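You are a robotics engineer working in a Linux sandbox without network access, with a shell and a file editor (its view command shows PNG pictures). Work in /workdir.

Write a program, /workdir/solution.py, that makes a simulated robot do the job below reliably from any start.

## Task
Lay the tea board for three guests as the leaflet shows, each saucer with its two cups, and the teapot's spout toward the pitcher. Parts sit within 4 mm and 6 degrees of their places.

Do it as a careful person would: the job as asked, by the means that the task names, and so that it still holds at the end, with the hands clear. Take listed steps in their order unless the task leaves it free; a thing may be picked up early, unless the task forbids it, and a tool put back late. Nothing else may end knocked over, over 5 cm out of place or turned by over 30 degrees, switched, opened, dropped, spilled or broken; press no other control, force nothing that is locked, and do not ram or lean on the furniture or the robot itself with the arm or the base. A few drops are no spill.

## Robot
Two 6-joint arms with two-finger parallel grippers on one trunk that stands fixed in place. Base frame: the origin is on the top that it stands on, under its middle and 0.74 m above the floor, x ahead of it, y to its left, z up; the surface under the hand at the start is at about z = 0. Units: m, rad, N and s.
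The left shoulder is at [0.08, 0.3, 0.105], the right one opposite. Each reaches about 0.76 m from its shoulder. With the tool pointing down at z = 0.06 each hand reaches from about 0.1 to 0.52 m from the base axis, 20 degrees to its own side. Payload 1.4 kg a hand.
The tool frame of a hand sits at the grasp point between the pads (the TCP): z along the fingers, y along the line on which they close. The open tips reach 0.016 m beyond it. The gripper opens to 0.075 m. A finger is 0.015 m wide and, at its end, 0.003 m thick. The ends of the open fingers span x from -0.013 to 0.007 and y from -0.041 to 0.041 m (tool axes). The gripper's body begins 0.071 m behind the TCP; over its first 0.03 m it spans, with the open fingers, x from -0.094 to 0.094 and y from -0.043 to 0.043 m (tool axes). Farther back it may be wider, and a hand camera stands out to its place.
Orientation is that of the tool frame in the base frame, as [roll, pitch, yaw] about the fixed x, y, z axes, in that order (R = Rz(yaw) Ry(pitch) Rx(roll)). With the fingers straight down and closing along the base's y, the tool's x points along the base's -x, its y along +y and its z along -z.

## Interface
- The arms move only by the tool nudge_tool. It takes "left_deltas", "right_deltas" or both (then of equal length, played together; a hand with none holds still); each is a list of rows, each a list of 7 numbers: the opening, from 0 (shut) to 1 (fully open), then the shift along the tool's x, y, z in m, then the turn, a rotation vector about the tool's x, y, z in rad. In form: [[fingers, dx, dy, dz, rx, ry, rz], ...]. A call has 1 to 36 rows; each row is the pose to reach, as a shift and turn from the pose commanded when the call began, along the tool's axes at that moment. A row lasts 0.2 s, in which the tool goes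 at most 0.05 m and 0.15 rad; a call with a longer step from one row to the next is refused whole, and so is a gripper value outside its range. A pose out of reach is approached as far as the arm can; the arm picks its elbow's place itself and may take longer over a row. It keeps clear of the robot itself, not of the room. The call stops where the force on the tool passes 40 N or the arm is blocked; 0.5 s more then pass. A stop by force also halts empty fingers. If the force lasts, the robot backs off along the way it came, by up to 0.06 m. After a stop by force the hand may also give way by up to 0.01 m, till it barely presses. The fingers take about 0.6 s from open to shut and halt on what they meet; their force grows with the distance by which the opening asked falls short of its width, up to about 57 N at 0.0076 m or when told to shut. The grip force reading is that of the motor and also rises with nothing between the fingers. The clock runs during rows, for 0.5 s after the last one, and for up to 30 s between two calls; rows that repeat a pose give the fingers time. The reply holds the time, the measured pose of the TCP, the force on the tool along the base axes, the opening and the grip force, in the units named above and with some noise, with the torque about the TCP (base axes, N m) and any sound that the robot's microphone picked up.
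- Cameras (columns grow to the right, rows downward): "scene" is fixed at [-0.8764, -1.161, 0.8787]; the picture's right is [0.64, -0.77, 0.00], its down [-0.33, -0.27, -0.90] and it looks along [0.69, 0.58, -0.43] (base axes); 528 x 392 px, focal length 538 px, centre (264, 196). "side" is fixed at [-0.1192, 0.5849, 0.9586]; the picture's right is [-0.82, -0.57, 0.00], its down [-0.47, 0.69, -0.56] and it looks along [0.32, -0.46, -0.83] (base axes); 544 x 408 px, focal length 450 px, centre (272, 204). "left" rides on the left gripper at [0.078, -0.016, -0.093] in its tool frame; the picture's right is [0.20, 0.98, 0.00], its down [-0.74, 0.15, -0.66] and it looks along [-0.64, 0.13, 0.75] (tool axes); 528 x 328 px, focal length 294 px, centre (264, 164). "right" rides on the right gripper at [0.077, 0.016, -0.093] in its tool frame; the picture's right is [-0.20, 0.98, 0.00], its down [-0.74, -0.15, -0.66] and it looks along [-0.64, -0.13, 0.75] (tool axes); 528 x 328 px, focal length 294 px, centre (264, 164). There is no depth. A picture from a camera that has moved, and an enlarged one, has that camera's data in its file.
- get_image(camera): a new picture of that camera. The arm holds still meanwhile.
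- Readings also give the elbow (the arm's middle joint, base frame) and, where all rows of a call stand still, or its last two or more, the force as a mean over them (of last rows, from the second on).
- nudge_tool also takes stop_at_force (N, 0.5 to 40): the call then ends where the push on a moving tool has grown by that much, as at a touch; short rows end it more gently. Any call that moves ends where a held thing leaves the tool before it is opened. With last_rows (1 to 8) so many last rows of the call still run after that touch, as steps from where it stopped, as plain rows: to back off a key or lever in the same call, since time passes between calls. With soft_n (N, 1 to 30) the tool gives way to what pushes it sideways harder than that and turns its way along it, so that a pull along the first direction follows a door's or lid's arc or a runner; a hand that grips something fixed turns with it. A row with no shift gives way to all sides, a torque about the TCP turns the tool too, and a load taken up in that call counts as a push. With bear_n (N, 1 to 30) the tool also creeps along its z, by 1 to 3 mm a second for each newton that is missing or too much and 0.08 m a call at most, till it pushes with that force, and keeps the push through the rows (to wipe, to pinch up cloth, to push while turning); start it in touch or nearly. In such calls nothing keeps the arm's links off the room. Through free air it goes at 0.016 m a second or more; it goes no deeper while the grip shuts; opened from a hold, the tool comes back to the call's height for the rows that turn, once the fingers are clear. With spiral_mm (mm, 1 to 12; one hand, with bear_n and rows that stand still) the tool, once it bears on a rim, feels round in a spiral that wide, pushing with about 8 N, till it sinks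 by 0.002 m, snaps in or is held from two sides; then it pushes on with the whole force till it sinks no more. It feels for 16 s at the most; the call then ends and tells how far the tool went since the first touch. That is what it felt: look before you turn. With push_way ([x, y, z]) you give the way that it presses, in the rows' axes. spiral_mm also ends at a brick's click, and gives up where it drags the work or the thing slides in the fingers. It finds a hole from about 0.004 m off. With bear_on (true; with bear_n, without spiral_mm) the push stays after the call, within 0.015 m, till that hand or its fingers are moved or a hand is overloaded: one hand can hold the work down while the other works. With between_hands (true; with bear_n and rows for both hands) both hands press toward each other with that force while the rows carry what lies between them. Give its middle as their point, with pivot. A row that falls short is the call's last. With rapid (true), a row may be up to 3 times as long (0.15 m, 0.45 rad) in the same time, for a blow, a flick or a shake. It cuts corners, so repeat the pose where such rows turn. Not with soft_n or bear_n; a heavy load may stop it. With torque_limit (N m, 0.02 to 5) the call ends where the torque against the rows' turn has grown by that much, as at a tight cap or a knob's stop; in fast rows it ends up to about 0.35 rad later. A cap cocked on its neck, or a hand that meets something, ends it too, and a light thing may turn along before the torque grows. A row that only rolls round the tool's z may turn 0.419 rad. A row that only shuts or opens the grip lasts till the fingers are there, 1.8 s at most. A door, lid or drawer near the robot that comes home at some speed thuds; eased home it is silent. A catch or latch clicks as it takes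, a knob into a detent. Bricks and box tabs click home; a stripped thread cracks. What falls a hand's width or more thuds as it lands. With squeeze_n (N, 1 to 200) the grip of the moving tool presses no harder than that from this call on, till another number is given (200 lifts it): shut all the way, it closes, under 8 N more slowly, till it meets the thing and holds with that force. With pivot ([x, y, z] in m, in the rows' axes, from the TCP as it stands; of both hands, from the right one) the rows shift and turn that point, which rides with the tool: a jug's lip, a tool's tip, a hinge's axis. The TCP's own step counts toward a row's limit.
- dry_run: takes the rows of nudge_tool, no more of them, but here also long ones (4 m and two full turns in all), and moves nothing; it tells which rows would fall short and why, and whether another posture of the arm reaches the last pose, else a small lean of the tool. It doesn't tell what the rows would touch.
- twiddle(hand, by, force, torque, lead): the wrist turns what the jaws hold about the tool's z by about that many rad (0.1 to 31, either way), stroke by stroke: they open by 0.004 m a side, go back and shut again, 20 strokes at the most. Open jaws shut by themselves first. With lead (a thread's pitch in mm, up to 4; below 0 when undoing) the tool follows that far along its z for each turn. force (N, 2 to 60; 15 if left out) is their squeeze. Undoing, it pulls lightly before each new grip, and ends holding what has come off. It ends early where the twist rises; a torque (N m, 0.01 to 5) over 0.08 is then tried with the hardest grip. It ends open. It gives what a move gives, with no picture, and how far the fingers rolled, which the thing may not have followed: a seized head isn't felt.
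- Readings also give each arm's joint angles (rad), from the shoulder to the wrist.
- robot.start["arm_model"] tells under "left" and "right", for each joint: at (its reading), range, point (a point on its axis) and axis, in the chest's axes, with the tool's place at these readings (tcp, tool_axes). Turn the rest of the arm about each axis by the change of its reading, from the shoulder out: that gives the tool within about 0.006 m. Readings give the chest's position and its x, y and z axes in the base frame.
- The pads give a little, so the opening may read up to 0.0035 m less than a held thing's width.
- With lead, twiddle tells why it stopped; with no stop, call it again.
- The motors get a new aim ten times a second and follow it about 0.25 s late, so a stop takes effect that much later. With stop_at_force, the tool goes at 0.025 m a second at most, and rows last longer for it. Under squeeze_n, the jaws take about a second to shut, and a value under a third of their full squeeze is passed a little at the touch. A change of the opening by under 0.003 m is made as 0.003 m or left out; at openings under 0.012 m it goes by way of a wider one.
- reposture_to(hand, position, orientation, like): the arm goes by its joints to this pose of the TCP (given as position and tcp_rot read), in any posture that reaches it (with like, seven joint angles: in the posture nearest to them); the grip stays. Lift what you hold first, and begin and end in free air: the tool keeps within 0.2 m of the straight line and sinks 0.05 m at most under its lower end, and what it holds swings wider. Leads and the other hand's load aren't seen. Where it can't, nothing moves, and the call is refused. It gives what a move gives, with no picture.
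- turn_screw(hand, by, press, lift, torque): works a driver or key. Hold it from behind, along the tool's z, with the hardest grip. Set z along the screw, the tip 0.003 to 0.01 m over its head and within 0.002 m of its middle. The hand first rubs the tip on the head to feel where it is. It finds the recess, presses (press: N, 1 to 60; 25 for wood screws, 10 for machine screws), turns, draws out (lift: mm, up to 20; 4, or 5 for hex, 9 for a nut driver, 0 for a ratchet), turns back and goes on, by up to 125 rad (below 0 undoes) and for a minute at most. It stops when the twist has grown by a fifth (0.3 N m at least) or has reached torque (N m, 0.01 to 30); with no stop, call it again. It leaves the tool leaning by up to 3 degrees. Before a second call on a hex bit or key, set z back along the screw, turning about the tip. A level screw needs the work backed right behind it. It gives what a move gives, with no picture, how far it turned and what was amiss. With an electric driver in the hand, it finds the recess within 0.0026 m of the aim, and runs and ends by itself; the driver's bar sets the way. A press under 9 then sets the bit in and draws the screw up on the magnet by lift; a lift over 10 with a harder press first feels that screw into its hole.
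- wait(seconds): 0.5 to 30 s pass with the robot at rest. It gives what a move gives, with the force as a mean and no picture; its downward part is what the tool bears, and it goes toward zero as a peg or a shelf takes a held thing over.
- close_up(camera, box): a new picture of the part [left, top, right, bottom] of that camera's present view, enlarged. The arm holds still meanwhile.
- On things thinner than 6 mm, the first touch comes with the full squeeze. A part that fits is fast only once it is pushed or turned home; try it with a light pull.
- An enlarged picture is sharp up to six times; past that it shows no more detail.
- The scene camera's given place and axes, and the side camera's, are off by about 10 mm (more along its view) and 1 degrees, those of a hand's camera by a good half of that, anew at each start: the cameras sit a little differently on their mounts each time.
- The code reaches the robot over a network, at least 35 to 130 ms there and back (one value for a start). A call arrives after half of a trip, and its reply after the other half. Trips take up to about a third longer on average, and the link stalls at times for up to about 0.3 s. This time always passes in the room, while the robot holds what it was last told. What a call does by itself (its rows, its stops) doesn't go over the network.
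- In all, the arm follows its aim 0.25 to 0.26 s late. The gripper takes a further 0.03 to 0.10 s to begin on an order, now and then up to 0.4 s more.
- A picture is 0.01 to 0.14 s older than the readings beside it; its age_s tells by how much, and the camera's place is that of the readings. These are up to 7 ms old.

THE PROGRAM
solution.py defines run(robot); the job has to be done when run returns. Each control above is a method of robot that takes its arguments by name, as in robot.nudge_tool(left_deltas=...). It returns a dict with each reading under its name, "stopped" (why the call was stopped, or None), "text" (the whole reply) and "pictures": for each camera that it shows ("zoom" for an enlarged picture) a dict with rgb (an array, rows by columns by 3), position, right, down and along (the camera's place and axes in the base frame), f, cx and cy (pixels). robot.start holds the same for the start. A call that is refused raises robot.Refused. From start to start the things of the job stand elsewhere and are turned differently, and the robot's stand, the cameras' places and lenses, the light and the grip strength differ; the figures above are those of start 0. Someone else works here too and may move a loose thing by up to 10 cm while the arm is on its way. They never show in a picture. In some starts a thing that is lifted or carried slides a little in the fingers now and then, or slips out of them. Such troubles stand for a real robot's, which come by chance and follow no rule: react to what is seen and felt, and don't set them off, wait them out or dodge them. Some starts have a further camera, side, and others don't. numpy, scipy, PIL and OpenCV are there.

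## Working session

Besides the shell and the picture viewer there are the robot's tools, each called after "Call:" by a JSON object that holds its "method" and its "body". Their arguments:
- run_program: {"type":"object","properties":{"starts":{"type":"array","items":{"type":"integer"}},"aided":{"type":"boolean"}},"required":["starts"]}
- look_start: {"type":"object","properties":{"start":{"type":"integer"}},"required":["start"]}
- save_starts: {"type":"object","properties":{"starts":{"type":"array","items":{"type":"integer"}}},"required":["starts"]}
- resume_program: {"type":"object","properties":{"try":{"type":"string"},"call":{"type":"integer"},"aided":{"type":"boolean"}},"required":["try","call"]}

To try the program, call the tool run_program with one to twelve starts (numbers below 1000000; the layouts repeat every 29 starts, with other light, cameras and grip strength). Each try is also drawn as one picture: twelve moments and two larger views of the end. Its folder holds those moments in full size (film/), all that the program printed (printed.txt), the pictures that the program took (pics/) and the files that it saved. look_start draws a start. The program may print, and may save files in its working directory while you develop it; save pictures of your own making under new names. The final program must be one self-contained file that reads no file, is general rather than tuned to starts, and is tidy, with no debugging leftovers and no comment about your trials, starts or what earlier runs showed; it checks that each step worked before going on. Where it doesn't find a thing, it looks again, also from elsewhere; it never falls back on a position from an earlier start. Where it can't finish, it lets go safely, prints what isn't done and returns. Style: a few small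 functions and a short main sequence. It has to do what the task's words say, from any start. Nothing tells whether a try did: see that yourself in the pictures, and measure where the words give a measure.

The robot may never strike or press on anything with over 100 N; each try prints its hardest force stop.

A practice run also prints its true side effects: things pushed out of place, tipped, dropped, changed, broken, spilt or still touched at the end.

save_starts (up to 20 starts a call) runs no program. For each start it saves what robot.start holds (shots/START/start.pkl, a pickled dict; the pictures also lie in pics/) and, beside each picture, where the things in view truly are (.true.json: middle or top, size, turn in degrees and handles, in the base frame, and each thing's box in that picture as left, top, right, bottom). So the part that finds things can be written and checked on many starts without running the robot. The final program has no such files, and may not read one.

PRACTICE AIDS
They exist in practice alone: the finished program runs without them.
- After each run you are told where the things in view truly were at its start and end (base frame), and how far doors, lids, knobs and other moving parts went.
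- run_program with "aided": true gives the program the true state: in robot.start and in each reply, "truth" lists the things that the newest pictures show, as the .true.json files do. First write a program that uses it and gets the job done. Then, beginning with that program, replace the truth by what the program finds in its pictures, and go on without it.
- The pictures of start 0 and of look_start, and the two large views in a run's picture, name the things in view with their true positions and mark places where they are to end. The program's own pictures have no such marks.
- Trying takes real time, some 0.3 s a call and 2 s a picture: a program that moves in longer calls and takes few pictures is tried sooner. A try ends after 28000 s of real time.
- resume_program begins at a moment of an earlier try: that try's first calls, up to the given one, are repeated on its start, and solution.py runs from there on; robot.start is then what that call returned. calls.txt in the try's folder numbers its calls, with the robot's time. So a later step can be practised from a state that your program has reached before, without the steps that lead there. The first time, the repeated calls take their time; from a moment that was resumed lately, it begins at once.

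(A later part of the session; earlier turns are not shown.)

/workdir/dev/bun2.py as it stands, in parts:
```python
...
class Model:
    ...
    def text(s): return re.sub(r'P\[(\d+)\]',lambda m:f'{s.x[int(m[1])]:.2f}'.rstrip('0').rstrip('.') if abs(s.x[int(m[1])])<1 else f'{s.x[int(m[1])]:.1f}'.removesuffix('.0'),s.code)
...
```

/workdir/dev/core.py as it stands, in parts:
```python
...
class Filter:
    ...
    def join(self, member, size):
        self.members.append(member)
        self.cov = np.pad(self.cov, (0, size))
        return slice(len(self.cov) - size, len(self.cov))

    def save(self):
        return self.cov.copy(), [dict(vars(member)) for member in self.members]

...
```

Call:
{"method": "run_program", "body": {"starts": [130,131,132,133,134,135,136,137,138,139]}}

```text
start 130: the program ran to its end; ended at 1157 s after 803 calls; force stops 0; side effects: none; picture: runs/043_start130/film.png
truly, at the start (base frame, m): drip pan middle [0.163, -0.431, 0.015], turned -108.0 degrees; bamboo grate middle [0.154, -0.167, 0.009], turned -13.0 degrees; clay teapot middle [0.388, -0.379, 0.031], turned -116.0 degrees; teapot infuser middle [0.446, -0.516, 0.024], turned -103.0 degrees; clay lid middle [0.364, -0.51, 0.016], turned -88.0 degrees; sharing pitcher middle [0.546, -0.594, 0.033], turned -51.0 degrees; copper strainer middle [0.569, -0.419, 0.01], turned -154.0 degrees; tool block middle [0.363, -0.569, 0.025], turned 92.0 degrees; bamboo scoop middle [0.545, -0.023, 0.006], turned 6.0 degrees; pot brush middle [0.523, -0.177, 0.006], turned -177.0 degrees; green oblong saucer middle [0.349, 0.157, 0.008], turned -41.0 degrees; green tasting cup middle [0.469, 0.243, 0.015], turned 111.0 degrees; green aroma cup middle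 [0.343, 0.331, 0.025], turned 141.0 degrees; white oblong saucer middle [0.117, -0.026, 0.008], turned -35.0 degrees; white tasting cup middle [0.492, 0.341, 0.015], turned -95.0 degrees; white aroma cup middle [0.51, 0.126, 0.025], turned -115.0 degrees
truly, at the end (base frame, m): drip pan middle [0.417, -0.074, 0.023], turned 90.0 degrees; bamboo grate middle [0.417, -0.073, 0.041], turned 90.0 degrees; clay teapot middle [0.418, -0.076, 0.076], turned -90.0 degrees; teapot infuser middle [0.418, -0.075, 0.092], turned -105.0 degrees; clay lid middle [0.418, -0.076, 0.125], turned -135.0 degrees; sharing pitcher middle [0.417, -0.218, 0.053], turned -90.0 degrees; copper strainer middle [0.416, -0.219, 0.089], turned -121.0 degrees; tool block middle [0.416, 0.039, 0.039], turned 89.0 degrees; bamboo scoop middle [0.434, 0.039, 0.093], turned -91.0 degrees; pot brush middle [0.398, 0.039, 0.089], turned -91.0 degrees; green oblong saucer middle [0.316, 0.012, 0.029], turned -90.0 degrees; green tasting cup middle [0.315, -0.009, 0.046], turned 7.0 degrees; green aroma cup middle [0.317, 0.038, 0.056], turned 81.0 degrees; white oblong saucer middle [0.315, -0.101, 0.029], turned -90.0 degrees; white tasting cup middle [0.315, -0.123, 0.046], turned 86.0 degrees; white aroma cup middle [0.315, -0.074, 0.056], turned 153.0 degrees
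The tea board is laid.

start 131: the program ran to its end; ended at 1023 s after 705 calls; force stops 0; side effects: none; picture: runs/043_start131/film.png
truly, at the start (base frame, m): drip pan middle [0.194, 0.061, 0.015], turned -114.0 degrees; bamboo grate middle [0.207, -0.181, 0.009], turned 168.0 degrees; clay teapot middle [0.417, -0.186, 0.031], turned -94.0 degrees; teapot infuser middle [0.393, -0.322, 0.024], turned 172.0 degrees; clay lid middle [0.175, -0.072, 0.016], turned 34.0 degrees; sharing pitcher middle [0.545, -0.097, 0.033], turned -97.0 degrees; copper strainer middle [0.572, -0.232, 0.01], turned -105.0 degrees; tool block middle [0.566, -0.336, 0.025], turned -2.0 degrees; bamboo scoop middle [0.537, 0.203, 0.006], turned -16.0 degrees; pot brush middle [0.523, 0.019, 0.006], turned 177.0 degrees; green oblong saucer middle [0.159, 0.408, 0.008], turned -179.0 degrees; green tasting cup middle [0.641, 0.343, 0.015], turned 81.0 degrees; green aroma cup middle [0.615, 0.446, 0.025], turned -96.0 degrees; white oblong saucer middle [0.393, 0.498, 0.008], turned 52.0 degrees; white tasting cup middle [0.35, 0.348, 0.015], turned 156.0 degrees; white aroma cup middle [0.517, 0.521, 0.025], turned 22.0 degrees
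truly, at the end (base frame, m): drip pan middle [0.418, 0.125, 0.023], turned -90.0 degrees; bamboo grate middle [0.418, 0.126, 0.041], turned -90.0 degrees; clay teapot middle [0.418, 0.123, 0.076], turned -90.0 degrees; teapot infuser middle [0.418, 0.125, 0.092], turned -132.0 degrees; clay lid middle [0.418, 0.126, 0.125], turned -145.0 degrees; sharing pitcher middle [0.417, -0.018, 0.053], turned -90.0 degrees; copper strainer middle [0.418, -0.018, 0.089], turned -75.0 degrees; tool block middle [0.416, 0.24, 0.039], turned 90.0 degrees; bamboo scoop middle [0.435, 0.241, 0.093], turned -90.0 degrees; pot brush middle [0.399, 0.241, 0.089], turned -90.0 degrees; green oblong saucer middle [0.315, 0.212, 0.029], turned -90.0 degrees; green tasting cup middle [0.316, 0.189, 0.046], turned -9.0 degrees; green aroma cup middle [0.317, 0.239, 0.056], turned -127.0 degrees; white oblong saucer middle [0.316, 0.1, 0.029], turned -90.0 degrees; white tasting cup middle [0.316, 0.077, 0.046], turned 36.0 degrees; white aroma cup middle [0.316, 0.126, 0.056], turned -39.0 degrees
The tea board is laid.

start 132: the program ran to its end; ended at 1050 s after 712 calls; force stops 0; side effects: none; picture: runs/043_start132/film.png
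truly, at the start (base frame, m): drip pan middle [0.121, -0.029, 0.015], turned 106.0 degrees; bamboo grate middle [0.317, -0.493, 0.009], turned -16.0 degrees; clay teapot middle [0.344, -0.268, 0.031], turned -143.0 degrees; teapot infuser middle [0.583, -0.384, 0.024], turned 44.0 degrees; clay lid middle [0.3, -0.389, 0.016], turned -4.0 degrees; sharing pitcher middle [0.583, -0.294, 0.033], turned 175.0 degrees; copper strainer middle [0.488, -0.36, 0.01], turned -43.0 degrees; tool block middle [0.161, -0.363, 0.025], turned 103.0 degrees; bamboo scoop middle [0.559, 0.06, 0.006], turned 6.0 degrees; pot brush middle [0.548, -0.115, 0.006], turned -160.0 degrees; green oblong saucer middle [0.425, 0.378, 0.008], turned -25.0 degrees; green tasting cup middle [0.607, 0.234, 0.015], turned 171.0 degrees; green aroma cup middle [0.529, 0.281, 0.025], turned -75.0 degrees; white oblong saucer middle [0.206, 0.476, 0.008], turned -170.0 degrees; white tasting cup middle [0.455, 0.269, 0.015], turned 153.0 degrees; white aroma cup middle [0.302, 0.235, 0.025], turned 5.0 degrees
truly, at the end (base frame, m): drip pan middle [0.418, 0.025, 0.023], turned 90.0 degrees; bamboo grate middle [0.418, 0.025, 0.041], turned 90.0 degrees; clay teapot middle [0.418, 0.023, 0.076], turned -90.0 degrees; teapot infuser middle [0.418, 0.025, 0.092], turned 69.0 degrees; clay lid middle [0.418, 0.025, 0.125], turned 26.0 degrees; sharing pitcher middle [0.418, -0.118, 0.053], turned -90.0 degrees; copper strainer middle [0.418, -0.118, 0.089], turned -14.0 degrees; tool block middle [0.417, 0.14, 0.039], turned -90.0 degrees; bamboo scoop middle [0.435, 0.14, 0.093], turned -90.0 degrees; pot brush middle [0.399, 0.141, 0.089], turned -90.0 degrees; green oblong saucer middle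 [0.315, 0.113, 0.029], turned -90.0 degrees; green tasting cup middle [0.316, 0.09, 0.046], turned 81.0 degrees; green aroma cup middle [0.316, 0.14, 0.056], turned -135.0 degrees; white oblong saucer middle [0.315, -0.001, 0.029], turned -90.0 degrees; white tasting cup middle [0.316, -0.022, 0.046], turned 92.0 degrees; white aroma cup middle [0.316, 0.026, 0.056], turned -25.0 degrees
The tea board is laid.

start 133: the program ran to its end; ended at 985 s after 709 calls; force stops 0; side effects: none; picture: runs/043_start133/film.png
truly, at the start (base frame, m): drip pan middle [0.124, -0.471, 0.015], turned -157.0 degrees; bamboo grate middle [0.286, -0.561, 0.009], turned -86.0 degrees; clay teapot middle [0.441, -0.533, 0.031], turned -100.0 degrees; teapot infuser middle [0.315, -0.703, 0.024], turned -1.0 degrees; clay lid middle [0.293, -0.784, 0.016], turned 171.0 degrees; sharing pitcher middle [0.616, -0.52, 0.033], turned -135.0 degrees; copper strainer middle [0.506, -0.672, 0.01], turned 114.0 degrees; tool block middle [0.198, -0.635, 0.025], turned 43.0 degrees; bamboo scoop middle [0.487, -0.146, 0.006], turned 14.0 degrees; pot brush middle [0.483, -0.344, 0.006], turned 166.0 degrees; green oblong saucer middle [0.281, 0.097, 0.008], turned 24.0 degrees; green tasting cup middle [0.519, 0.064, 0.015], turned -64.0 degrees; green aroma cup middle [0.164, -0.084, 0.025], turned -107.0 degrees; white oblong saucer middle [0.381, 0.015, 0.008], turned -89.0 degrees; white tasting cup middle [0.422, 0.162, 0.015], turned -93.0 degrees; white aroma cup middle [0.52, 0.199, 0.025], turned -145.0 degrees
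truly, at the end (base frame, m): drip pan middle [0.366, -0.225, 0.023], turned 90.0 degrees; bamboo grate middle [0.366, -0.226, 0.041], turned 90.0 degrees; clay teapot middle [0.367, -0.228, 0.076], turned -90.0 degrees; teapot infuser middle [0.366, -0.226, 0.092], turned 59.0 degrees; clay lid middle [0.367, -0.225, 0.125], turned -129.0 degrees; sharing pitcher middle [0.366, -0.368, 0.053], turned -90.0 degrees; copper strainer middle [0.367, -0.369, 0.089], turned 145.0 degrees; tool block middle [0.367, -0.11, 0.039], turned 89.0 degrees; bamboo scoop middle [0.385, -0.11, 0.093], turned -89.0 degrees; pot brush middle [0.349, -0.11, 0.089], turned -88.0 degrees; green oblong saucer middle [0.265, -0.138, 0.029], turned -90.0 degrees; green tasting cup middle [0.264, -0.16, 0.046], turned -34.0 degrees; green aroma cup middle [0.265, -0.112, 0.056], turned -138.0 degrees; white oblong saucer middle [0.265, -0.249, 0.029], turned -91.0 degrees; white tasting cup middle [0.264, -0.271, 0.046], turned -94.0 degrees; white aroma cup middle [0.266, -0.223, 0.056], turned 124.0 degrees
The tea board is laid.

start 134: the program ran to its end; ended at 1033 s after 735 calls; force stops 0; side effects: none; picture: runs/043_start134/film.png
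truly, at the start (base frame, m): drip pan middle [0.009, -0.154, 0.015], turned -146.0 degrees; bamboo grate middle [0.233, -0.242, 0.009], turned 18.0 degrees; clay teapot middle [0.45, -0.239, 0.031], turned -83.0 degrees; teapot infuser middle [0.325, -0.455, 0.024], turned -97.0 degrees; clay lid middle [0.229, -0.406, 0.016], turned 88.0 degrees; sharing pitcher middle [0.613, -0.245, 0.033], turned 100.0 degrees; copper strainer middle [0.591, -0.395, 0.01], turned -123.0 degrees; tool block middle [0.402, -0.374, 0.025], turned -129.0 degrees; bamboo scoop middle [0.472, 0.115, 0.006], turned -4.0 degrees; pot brush middle [0.482, -0.081, 0.006], turned 176.0 degrees; green oblong saucer middle [0.148, 0.046, 0.008], turned -81.0 degrees; green tasting cup middle [0.537, 0.338, 0.015], turned 164.0 degrees; green aroma cup middle [0.409, 0.467, 0.025], turned 80.0 degrees; white oblong saucer middle [0.429, 0.327, 0.008], turned -129.0 degrees; white tasting cup middle [0.162, 0.509, 0.015], turned 28.0 degrees; white aroma cup middle [0.506, 0.457, 0.025], turned 179.0 degrees
truly, at the end (base frame, m): drip pan middle [0.366, 0.075, 0.023], turned -90.0 degrees; bamboo grate middle [0.366, 0.075, 0.041], turned 90.0 degrees; clay teapot middle [0.367, 0.073, 0.076], turned -90.0 degrees; teapot infuser middle [0.367, 0.074, 0.092], turned 50.0 degrees; clay lid middle [0.368, 0.074, 0.125], turned 147.0 degrees; sharing pitcher middle [0.367, -0.067, 0.053], turned -89.0 degrees; copper strainer middle [0.366, -0.068, 0.089], turned -63.0 degrees; tool block middle [0.366, 0.19, 0.039], turned -90.0 degrees; bamboo scoop middle [0.384, 0.19, 0.093], turned -90.0 degrees; pot brush middle [0.348, 0.19, 0.089], turned -87.0 degrees; green oblong saucer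 middle [0.266, 0.162, 0.029], turned -90.0 degrees; green tasting cup middle [0.264, 0.141, 0.046], turned 44.0 degrees; green aroma cup middle [0.265, 0.19, 0.056], turned 19.0 degrees; white oblong saucer middle [0.266, 0.05, 0.029], turned -90.0 degrees; white tasting cup middle [0.267, 0.027, 0.046], turned -153.0 degrees; white aroma cup middle [0.266, 0.076, 0.056], turned 90.0 degrees
The tea board is laid.

start 135: the program ran to its end; ended at 1047 s after 751 calls; force stops 0; side effects: none; picture: runs/043_start135/film.png
truly, at the start (base frame, m): drip pan middle [0.276, -0.174, 0.015], turned -98.0 degrees; bamboo grate middle [0.361, -0.177, 0.009], turned -89.0 degrees; clay teapot middle [0.457, -0.212, 0.031], turned 92.0 degrees; teapot infuser middle [0.086, -0.145, 0.024], turned 111.0 degrees; clay lid middle [0.269, -0.419, 0.016], turned 158.0 degrees; sharing pitcher middle [0.59, -0.248, 0.033], turned -148.0 degrees; copper strainer middle [0.349, -0.322, 0.01], turned 133.0 degrees; tool block middle [0.169, 0.036, 0.025], turned 3.0 degrees; bamboo scoop middle [0.527, 0.128, 0.006], turned -12.0 degrees; pot brush middle [0.524, -0.058, 0.006], turned 176.0 degrees; green oblong saucer middle [0.24, 0.341, 0.008], turned 166.0 degrees; green tasting cup middle [0.602, 0.389, 0.015], turned -156.0 degrees; green aroma cup middle [0.168, 0.181, 0.025], turned 84.0 degrees; white oblong saucer middle [0.438, 0.365, 0.008], turned -152.0 degrees; white tasting cup middle [0.214, 0.433, 0.015], turned -154.0 degrees; white aroma cup middle [0.362, 0.491, 0.025], turned 29.0 degrees
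truly, at the end (base frame, m): drip pan middle [0.417, 0.126, 0.023], turned -91.0 degrees; bamboo grate middle [0.418, 0.125, 0.041], turned -91.0 degrees; clay teapot middle [0.419, 0.123, 0.076], turned -89.0 degrees; teapot infuser middle [0.418, 0.125, 0.092], turned 171.0 degrees; clay lid middle [0.418, 0.124, 0.125], turned -54.0 degrees; sharing pitcher middle [0.416, -0.018, 0.053], turned -90.0 degrees; copper strainer middle [0.416, -0.017, 0.089], turned -168.0 degrees; tool block middle [0.418, 0.24, 0.039], turned 91.0 degrees; bamboo scoop middle [0.436, 0.24, 0.093], turned -89.0 degrees; pot brush middle [0.4, 0.239, 0.089], turned -89.0 degrees; green oblong saucer middle [0.315, 0.214, 0.029], turned -91.0 degrees; green tasting cup middle [0.316, 0.191, 0.046], turned 113.0 degrees; green aroma cup middle [0.316, 0.242, 0.056], turned 23.0 degrees; white oblong saucer middle [0.315, 0.099, 0.029], turned -90.0 degrees; white tasting cup middle [0.316, 0.077, 0.046], turned 116.0 degrees; white aroma cup middle [0.317, 0.126, 0.056], turned -29.0 degrees
The tea board is laid.

start 136: the program ran to its end; ended at 1239 s after 761 calls; force stops 0; side effects: none; picture: runs/043_start136/film.png
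truly, at the start (base frame, m): drip pan middle [0.158, -0.048, 0.015], turned 148.0 degrees; bamboo grate middle [0.321, -0.215, 0.009], turned -96.0 degrees; clay teapot middle [0.453, -0.17, 0.031], turned -85.0 degrees; teapot infuser middle [0.546, -0.39, 0.024], turned -138.0 degrees; clay lid middle [0.241, -0.403, 0.016], turned 173.0 degrees; sharing pitcher middle [0.453, -0.326, 0.033], turned -56.0 degrees; copper strainer middle [0.584, -0.23, 0.01], turned 50.0 degrees; tool block middle [0.126, -0.189, 0.025], turned 75.0 degrees; bamboo scoop middle [0.516, 0.19, 0.006], turned -8.0 degrees; pot brush middle [0.513, 0.031, 0.006], turned -169.0 degrees; green oblong saucer middle [0.346, 0.388, 0.008], turned 74.0 degrees; green tasting cup middle [0.57, 0.315, 0.015], turned -135.0 degrees; green aroma cup middle [0.16, 0.403, 0.025], turned -53.0 degrees; white oblong saucer middle [0.099, 0.162, 0.008], turned 21.0 degrees; white tasting cup middle [0.461, 0.52, 0.015], turned -69.0 degrees; white aroma cup middle [0.329, 0.534, 0.025], turned 73.0 degrees
truly, at the end (base frame, m): drip pan middle [0.417, 0.126, 0.023], turned 91.0 degrees; bamboo grate middle [0.418, 0.126, 0.041], turned -89.0 degrees; clay teapot middle [0.417, 0.124, 0.076], turned -88.0 degrees; teapot infuser middle [0.418, 0.125, 0.092], turned -86.0 degrees; clay lid middle [0.419, 0.125, 0.125], turned -36.0 degrees; sharing pitcher middle [0.417, -0.019, 0.053], turned -91.0 degrees; copper strainer middle [0.419, -0.019, 0.089], turned 110.0 degrees; tool block middle [0.418, 0.24, 0.039], turned 89.0 degrees; bamboo scoop middle [0.436, 0.24, 0.093], turned -91.0 degrees; pot brush middle [0.4, 0.24, 0.089], turned -93.0 degrees; green oblong saucer middle [0.315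, 0.212, 0.029], turned -90.0 degrees; green tasting cup middle [0.316, 0.19, 0.046], turned 135.0 degrees; green aroma cup middle [0.314, 0.238, 0.056], turned -52.0 degrees; white oblong saucer middle [0.315, 0.099, 0.029], turned -91.0 degrees; white tasting cup middle [0.315, 0.077, 0.046], turned -161.0 degrees; white aroma cup middle [0.315, 0.126, 0.056], turned 12.0 degrees
The tea board is laid.

start 137: the program ran to its end; ended at 965 s after 682 calls; force stops 0; side effects: none; picture: runs/043_start137/film.png
truly, at the start (base frame, m): drip pan middle [0.098, -0.091, 0.015], turned 170.0 degrees; bamboo grate middle [0.138, 0.145, 0.009], turned 115.0 degrees; clay teapot middle [0.495, -0.088, 0.031], turned -79.0 degrees; teapot infuser middle [0.39, -0.261, 0.024], turned 179.0 degrees; clay lid middle [0.259, -0.068, 0.016], turned 142.0 degrees; sharing pitcher middle [0.559, -0.261, 0.033], turned 147.0 degrees; copper strainer middle [0.374, -0.092, 0.01], turned 87.0 degrees; tool block middle [0.241, -0.215, 0.025], turned 60.0 degrees; bamboo scoop middle [0.536, 0.274, 0.006], turned 5.0 degrees; pot brush middle [0.513, 0.098, 0.006], turned 175.0 degrees; green oblong saucer middle [0.513, 0.487, 0.008], turned -103.0 degrees; green tasting cup middle [0.424, 0.602, 0.015], turned -164.0 degrees; green aroma cup middle [0.24, 0.549, 0.025], turned 159.0 degrees; white oblong saucer middle [0.606, 0.534, 0.008], turned 82.0 degrees; white tasting cup middle [0.172, 0.543, 0.015], turned -74.0 degrees; white aroma cup middle [0.318, 0.586, 0.025], turned 59.0 degrees
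truly, at the end (base frame, m): drip pan middle [0.417, 0.224, 0.023], turned -90.0 degrees; bamboo grate middle [0.418, 0.223, 0.041], turned -90.0 degrees; clay teapot middle [0.418, 0.222, 0.076], turned -90.0 degrees; teapot infuser middle [0.418, 0.224, 0.092], turned -94.0 degrees; clay lid middle [0.417, 0.224, 0.125], turned -129.0 degrees; sharing pitcher middle [0.417, 0.081, 0.053], turned -92.0 degrees; copper strainer middle [0.418, 0.081, 0.089], turned 145.0 degrees; tool block middle [0.417, 0.34, 0.039], turned 91.0 degrees; bamboo scoop middle [0.435, 0.34, 0.093], turned -90.0 degrees; pot brush middle [0.399, 0.339, 0.089], turned -89.0 degrees; green oblong saucer middle [0.315, 0.312, 0.029], turned -90.0 degrees; green tasting cup middle [0.316, 0.289, 0.046], turned 105.0 degrees; green aroma cup middle [0.316, 0.338, 0.056], turned 129.0 degrees; white oblong saucer middle [0.315, 0.199, 0.029], turned -90.0 degrees; white tasting cup middle [0.315, 0.176, 0.046], turned -163.0 degrees; white aroma cup middle [0.315, 0.225, 0.056], turned -1.0 degrees
The tea board is laid.

start 138: the program ran to its end; ended at 937 s after 618 calls; force stops 0; side effects: none; picture: runs/043_start138/film.png
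truly, at the start (base frame, m): drip pan middle [0.146, -0.495, 0.015], turned 142.0 degrees; bamboo grate middle [0.308, -0.459, 0.009], turned 41.0 degrees; clay teapot middle [0.472, -0.531, 0.031], turned -101.0 degrees; teapot infuser middle [0.233, -0.608, 0.024], turned -73.0 degrees; clay lid middle [0.322, -0.588, 0.016], turned -132.0 degrees; sharing pitcher middle [0.572, -0.452, 0.033], turned -97.0 degrees; copper strainer middle [0.666, -0.537, 0.01], turned 4.0 degrees; tool block middle [0.512, -0.651, 0.025], turned -119.0 degrees; bamboo scoop middle [0.51, -0.13, 0.006], turned 5.0 degrees; pot brush middle [0.524, -0.294, 0.006], turned 176.0 degrees; green oblong saucer middle [0.161, 0.039, 0.008], turned -143.0 degrees; green tasting cup middle [0.361, 0.233, 0.015], turned 13.0 degrees; green aroma cup middle [0.454, 0.137, 0.025], turned -118.0 degrees; white oblong saucer middle [0.403, 0.048, 0.008], turned -40.0 degrees; white tasting cup middle [0.26, 0.22, 0.015], turned 69.0 degrees; white aroma cup middle [0.57, 0.114, 0.025], turned -18.0 degrees
truly, at the end (base frame, m): drip pan middle [0.417, -0.174, 0.023], turned -90.0 degrees; bamboo grate middle [0.418, -0.174, 0.041], turned 90.0 degrees; clay teapot middle [0.418, -0.177, 0.076], turned -90.0 degrees; teapot infuser middle [0.419, -0.175, 0.092], turned 17.0 degrees; clay lid middle [0.418, -0.175, 0.125], turned -71.0 degrees; sharing pitcher middle [0.417, -0.317, 0.053], turned -90.0 degrees; copper strainer middle [0.417, -0.317, 0.089], turned 36.0 degrees; tool block middle [0.416, -0.06, 0.039], turned -92.0 degrees; bamboo scoop middle [0.434, -0.061, 0.093], turned -92.0 degrees; pot brush middle [0.398, -0.059, 0.089], turned -92.0 degrees; green oblong saucer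 middle [0.315, -0.087, 0.029], turned -91.0 degrees; green tasting cup middle [0.313, -0.109, 0.046], turned -77.0 degrees; green aroma cup middle [0.315, -0.059, 0.056], turned -149.0 degrees; white oblong saucer middle [0.314, -0.201, 0.029], turned -90.0 degrees; white tasting cup middle [0.313, -0.223, 0.046], turned 69.0 degrees; white aroma cup middle [0.314, -0.175, 0.056], turned -82.0 degrees
The tea board is laid.

start 139: the program ran to its end; ended at 972 s after 679 calls; force stops 0; side effects: none; picture: runs/043_start139/film.png
truly, at the start (base frame, m): drip pan middle [0.424, -0.322, 0.015], turned 12.0 degrees; bamboo grate middle [0.289, -0.084, 0.009], turned -81.0 degrees; clay teapot middle [0.458, -0.086, 0.031], turned -83.0 degrees; teapot infuser middle [0.239, -0.249, 0.024], turned -124.0 degrees; clay lid middle [0.343, -0.229, 0.016], turned -20.0 degrees; sharing pitcher middle [0.545, -0.015, 0.033], turned -90.0 degrees; copper strainer middle [0.642, -0.147, 0.01], turned 171.0 degrees; tool block middle [0.15, -0.1, 0.025], turned 3.0 degrees; bamboo scoop middle [0.541, 0.279, 0.006], turned -9.0 degrees; pot brush middle [0.568, 0.106, 0.006], turned -179.0 degrees; green oblong saucer middle [0.27, 0.477, 0.008], turned 72.0 degrees; green tasting cup middle [0.315, 0.701, 0.015], turned 101.0 degrees; green aroma cup middle [0.579, 0.398, 0.025], turned 94.0 degrees; white oblong saucer middle [0.404, 0.455, 0.008], turned -87.0 degrees; white tasting cup middle [0.647, 0.59, 0.015], turned 20.0 degrees; white aroma cup middle [0.437, 0.608, 0.025], turned -164.0 degrees
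truly, at the end (base frame, m): drip pan middle [0.417, 0.224, 0.023], turned 90.0 degrees; bamboo grate middle [0.418, 0.224, 0.041], turned 90.0 degrees; clay teapot middle [0.419, 0.223, 0.076], turned -92.0 degrees; teapot infuser middle [0.419, 0.225, 0.092], turned -36.0 degrees; clay lid middle [0.418, 0.226, 0.125], turned 70.0 degrees; sharing pitcher middle [0.417, 0.082, 0.053], turned -90.0 degrees; copper strainer middle [0.418, 0.082, 0.089], turned -135.0 degrees; tool block middle [0.417, 0.34, 0.039], turned 91.0 degrees; bamboo scoop middle [0.435, 0.34, 0.093], turned -89.0 degrees; pot brush middle [0.399, 0.34, 0.089], turned -91.0 degrees; green oblong saucer middle [0.315, 0.313, 0.029], turned -90.0 degrees; green tasting cup middle [0.315, 0.29, 0.046], turned -19.0 degrees; green aroma cup middle [0.316, 0.339, 0.056], turned 93.0 degrees; white oblong saucer middle [0.315, 0.199, 0.029], turned -90.0 degrees; white tasting cup middle [0.316, 0.176, 0.046], turned -76.0 degrees; white aroma cup middle [0.314, 0.227, 0.056], turned 135.0 degrees
The tea board is laid.
```

```bash
cd /workdir/dev; export OMP_NUM_THREADS=1 OPENBLAS_NUM_THREADS=1; cat fin.py; python fin.py 043_; ls ../runs/043_start130; head -5 ../runs/043_start130/calls.txt | cut -c1-250; for r in ../runs/043_start1*; do echo $r $(grep -c -i "left the\|leaves\|slip\|thud\|fell\|blocked" $r/calls.txt) $(grep -c squeeze_n $r/calls.txt); done
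```

```text
"""fin.py prefix : one late hand picture of the -y half of the board per try -> a.png"""
import sys,glob,os; from PIL import Image,ImageDraw
runs=sorted(glob.glob(f'/workdir/runs/{sys.argv[1]}*')); back=int(sys.argv[2]) if len(sys.argv)>2 else 3
sheet=Image.new('RGB',(528*3,328*((len(runs)+2)//3)))
for k,r in enumerate(runs):
    F=sorted((f for f in glob.glob(r+'/pics/*.png') if f.endswith(('left.png','right.png'))),key=lambda f:int(os.path.basename(f).split('_')[0]))
    im=Image.open(F[-back]).convert('RGB').resize((528,328)); ImageDraw.Draw(im).text((4,4),os.path.basename(r),fill='yellow'); sheet.paste(im,(528*(k%3),328*(k//3)))
sheet.save('a.png')
calls.txt
film
film.png
pics
printed.txt
solution.py
1 6.1 s nudge_tool
2 6.1 s get_image
3 8.1 s nudge_tool
4 8.1 s get_image
5 10.3 s nudge_tool
../runs/043_start130 0 0
../runs/043_start131 0 0
../runs/043_start132 0 0
../runs/043_start133 0 0
../runs/043_start134 0 0
../runs/043_start135 0 0
../runs/043_start136 0 0
../runs/043_start137 0 0
../runs/043_start138 0 0
../runs/043_start139 0 0
```

View /workdir/dev/a.png

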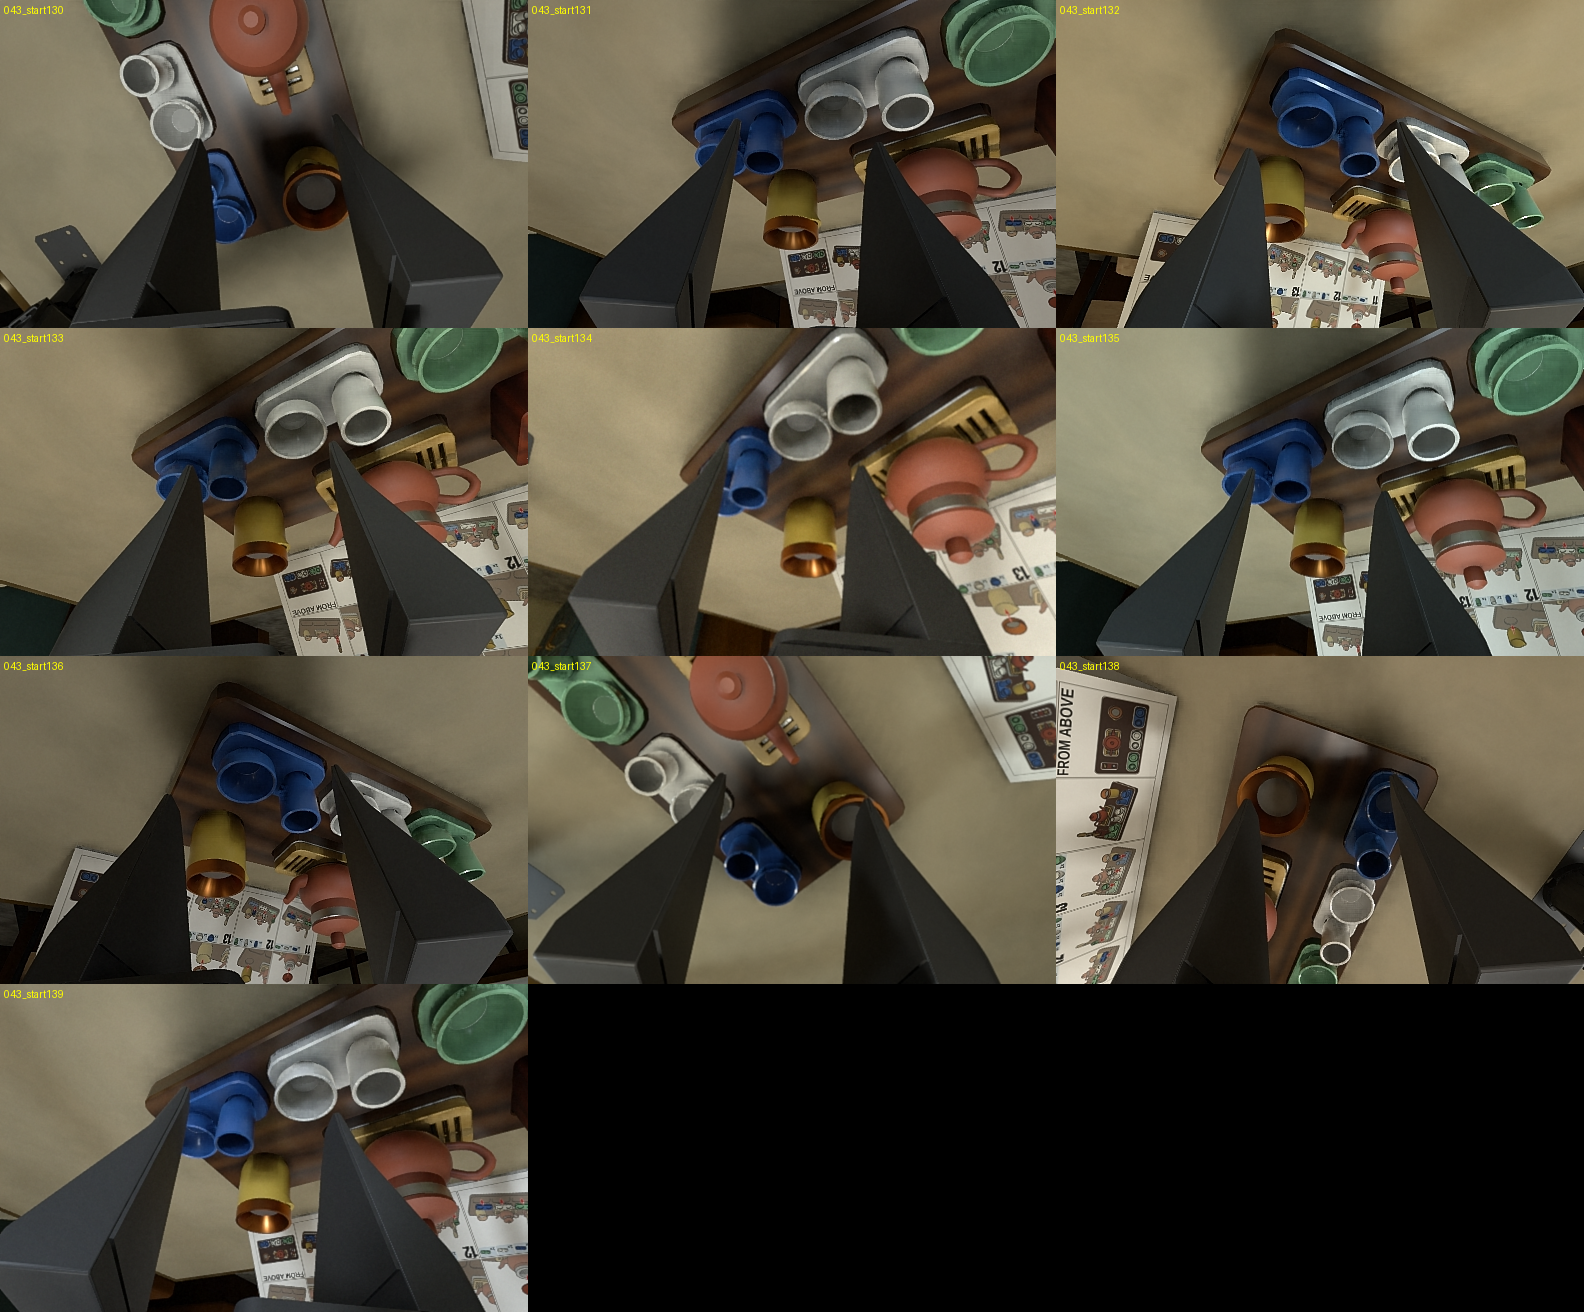

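```bash
cd /workdir/runs; for r in 043_start1*; do echo $r $(awk '{print $4}' $r/calls.txt | sort | uniq -c | tr '\n' ' '); done; awk 'NF>4' 043_start1*/calls.txt | head -20; ls 043_start130/film; ls 043_start130/pics | tail -8
```

```text
043_start130 178 close_up 184 get_image 441 nudge_tool
043_start131 172 close_up 162 get_image 371 nudge_tool
043_start132 184 close_up 160 get_image 368 nudge_tool
043_start133 178 close_up 149 get_image 382 nudge_tool
043_start134 172 close_up 166 get_image 397 nudge_tool
043_start135 176 close_up 171 get_image 404 nudge_tool
043_start136 166 close_up 171 get_image 424 nudge_tool
043_start137 176 close_up 152 get_image 354 nudge_tool
043_start138 86 close_up 154 get_image 378 nudge_tool
043_start139 168 close_up 157 get_image 354 nudge_tool
00_0s.png
01_41s.png
02_108s.png
03_134s.png
04_201s.png
05_281s.png
06_390s.png
07_542s.png
08_744s.png
09_876s.png
10_1041s.png
11_1157s.png
854_zoom.json
854_zoom.png
855_zoom.json
855_zoom.png
856_zoom.json
856_zoom.png
857_zoom.json
857_zoom.png
```

```bash
cd /workdir/runs; python - <<'E'
import glob,os,re
for r in sorted(glob.glob('043_start1*')):
    C=[l.split() for l in open(r+'/calls.txt')]; s=''
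    seq=[]
    for k,c in enumerate(C):
        if c[3]=='get_image':
            close=k+1<len(C) and C[k+1][3]=='close_up'
            seq.append((int(c[0]),'G' if close else 'g'))
    runs=[]; 
    for n,ch in seq:
        if runs and runs[-1][1]==ch: runs[-1][2]+=1
        else: runs.append([n,ch,1])
    print(r[4:],' '.join(f"{ch}{m}"+(f"@{n}" if (ch=='g' and m!=2) or (ch=='G' and m>6) else '') for n,ch,m in runs))
E
ls 043_start130/pics | grep png | head -30 | tr '\n' ' '
```

```text
start130 g19@2 G1 g2 G4 g2 G4 g2 G7@115 g2 G4 g13@181 G2 g3@232 G2 g7@252 G4 g2 G4 g2 G4 g2 G4 g6@388 G4 g2 G4 g2 G4 g2 G4 g2 G4 g2 G4 g2 G4 g2 G4 g5@651 G2 g7@680 G4 g2 G4 g2 G4 g6@786
start131 g19@2 G1 g2 G4 g2 G4 g6@104 G4 g2 G6 g2 G6 g2 G4 g2 G4 g6@280 G4 g2 G4 g6@355 G6 g2 G4 g2 G4 g6@481 G4 g2 G4 g2 G4 g2 G4 g2 G4 g2 G4 g2 G4 g6@689
start132 g19@2 G1 g2 G4 g2 G4 g2 G5 g2 G7@144 g2 G6 g2 G4 g2 G4 g6@269 G4 g2 G4 g2 G4 g2 G4 g6@403 G10@425 g2 G4 g2 G4 g2 G4 g2 G4 g2 G4 g2 G4 g2 G4 g6@692
start133 g19@2 G1 g2 G4 g2 G4 g2 G6 g2 G6 g2 G5 g2 G6 g2 G4 g2 G4 g2 G4 g2 G4 g2 G4 g2 G4 g2 G6 g2 G4 g2 G4 g2 G4 g2 G4 g2 G4 g2 G4 g6@689
start134 g19@2 G1 g2 G4 g6@75 G6 g2 G5 g2 G4 g2 G5 g6@237 G4 g2 G4 g2 G6 g2 G4 g2 G4 g2 G4 g6@447 G4 g6@490 G4 g2 G4 g2 G4 g2 G4 g2 G4 g2 G4 g6@674 G4 g6@719
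start135 g19@2 G1 g2 G4 g3@74 G4 g6@109 G7@132 g2 G7@176 g2 G4 g4@244 G4 g2 G4 g2 G4 g14@333 G4 g6@406 G4 g2 G4 g2 G6 g2 G4 g2 G4 g2 G4 g2 G4 g2 G4 g2 G4 g2 G4 g6@735
start136 g19@2 G1 g2 G4 g2 G4 g2 G6 g2 G4 g2 G5 g2 G4 g2 G4 g2 G4 g2 G4 g6@336 G4 g2 G4 g17@411 G4 g11@496 G4 g2 G4 g2 G4 g2 G4 g2 G4 g2 G4 g2 G4 g6@743
start137 g19@2 G1 g2 G4 g2 G6 g2 G6 g2 G6 g2 G6 g2 G4 g2 G4 g2 G4 g2 G4 g6@362 G4 g2 G4 g2 G4 g2 G4 g2 G4 g2 G4 g2 G4 g2 G4 g2 G4 g2 G4 g6@667
start138 g19@2 G1 g2 G4 g2 G4 g2 G4 g2 G5 g2 G6 g2 G4 g2 G4 g2 G4 g6@257 G4 g2 G4 g2 G4 g2 G6 g2 G4 g2 G4 g2 G4 g2 G4 g2 G4 g2 G4 g7@555 G4 g6@603
start139 g19@2 G1 g2 G4 g7@80 G4 g2 G5 g2 G6 g2 G5 g2 G4 g2 G4 g2 G4 g6@324 G4 g6@365 G4 g2 G4 g2 G4 g2 G4 g2 G4 g2 G4 g2 G4 g2 G4 g2 G4 g2 G4 g6@663
000_left.png 000_right.png 000_scene.png 000_side.png 003_left.png 005_left.png 007_left.png 010_left.png 012_left.png 015_left.png 017_left.png 019_left.png 022_left.png 024_left.png 027_right.png 029_right.png 031_right.png 034_right.png 036_right.png 039_right.png 041_right.png 043_right.png 046_right.png 048_right.png 049_zoom.png 051_zoom.png 052_zoom.png 053_zoom.png 056_right.png 058_right.png 
```

```bash
cd /workdir/dev; cat > irr.py <<'E'
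import glob,os,sys
from PIL import Image,ImageDraw
rows=[]
for a in sys.argv[2:]:
    r,c,n,back=a.split(':'); r=glob.glob('/workdir/runs/'+r)[0]
    C=[l.split() for l in open(r+'/calls.txt')]; G=[c_ for c_ in C if c_[3]=='get_image']
    F=sorted((f for f in glob.glob(r+'/pics/*.png') if f.endswith(('left.png','right.png')) and not os.path.basename(f).startswith('000')),key=lambda f:int(os.path.basename(f).split('_')[0]))
    assert len(F)==len(G),(len(F),len(G))
    k=[int(g[0]) for g in G].index(int(c))-int(back)
    for j in range(k,k+int(n)):
        im=Image.open(F[j]).convert('RGB').resize((264,164)); ImageDraw.Draw(im).text((3,3),f'{r[-3:]} {G[j][0]} {G[j][1]}s',fill='yellow'); rows.append(im)
sheet=Image.new('RGB',(264*6,164*((len(rows)+5)//6)))
for k,im in enumerate(rows): sheet.paste(im,(264*(k%6),164*(k//6)))
sheet.save(sys.argv[1])
E
python irr.py a.png 043_start130:181:30:1 043_start130:651:18:1; python irr.py b.png 043_start135:333:18:1 043_start136:411:36:1;  python irr.py c.png 043_start135:74:6:1 043_start135:244:6:1 043_start138:555:12:1 043_start139:80:12:1 043_start132:425:12:1
```

```text
(no output)
```

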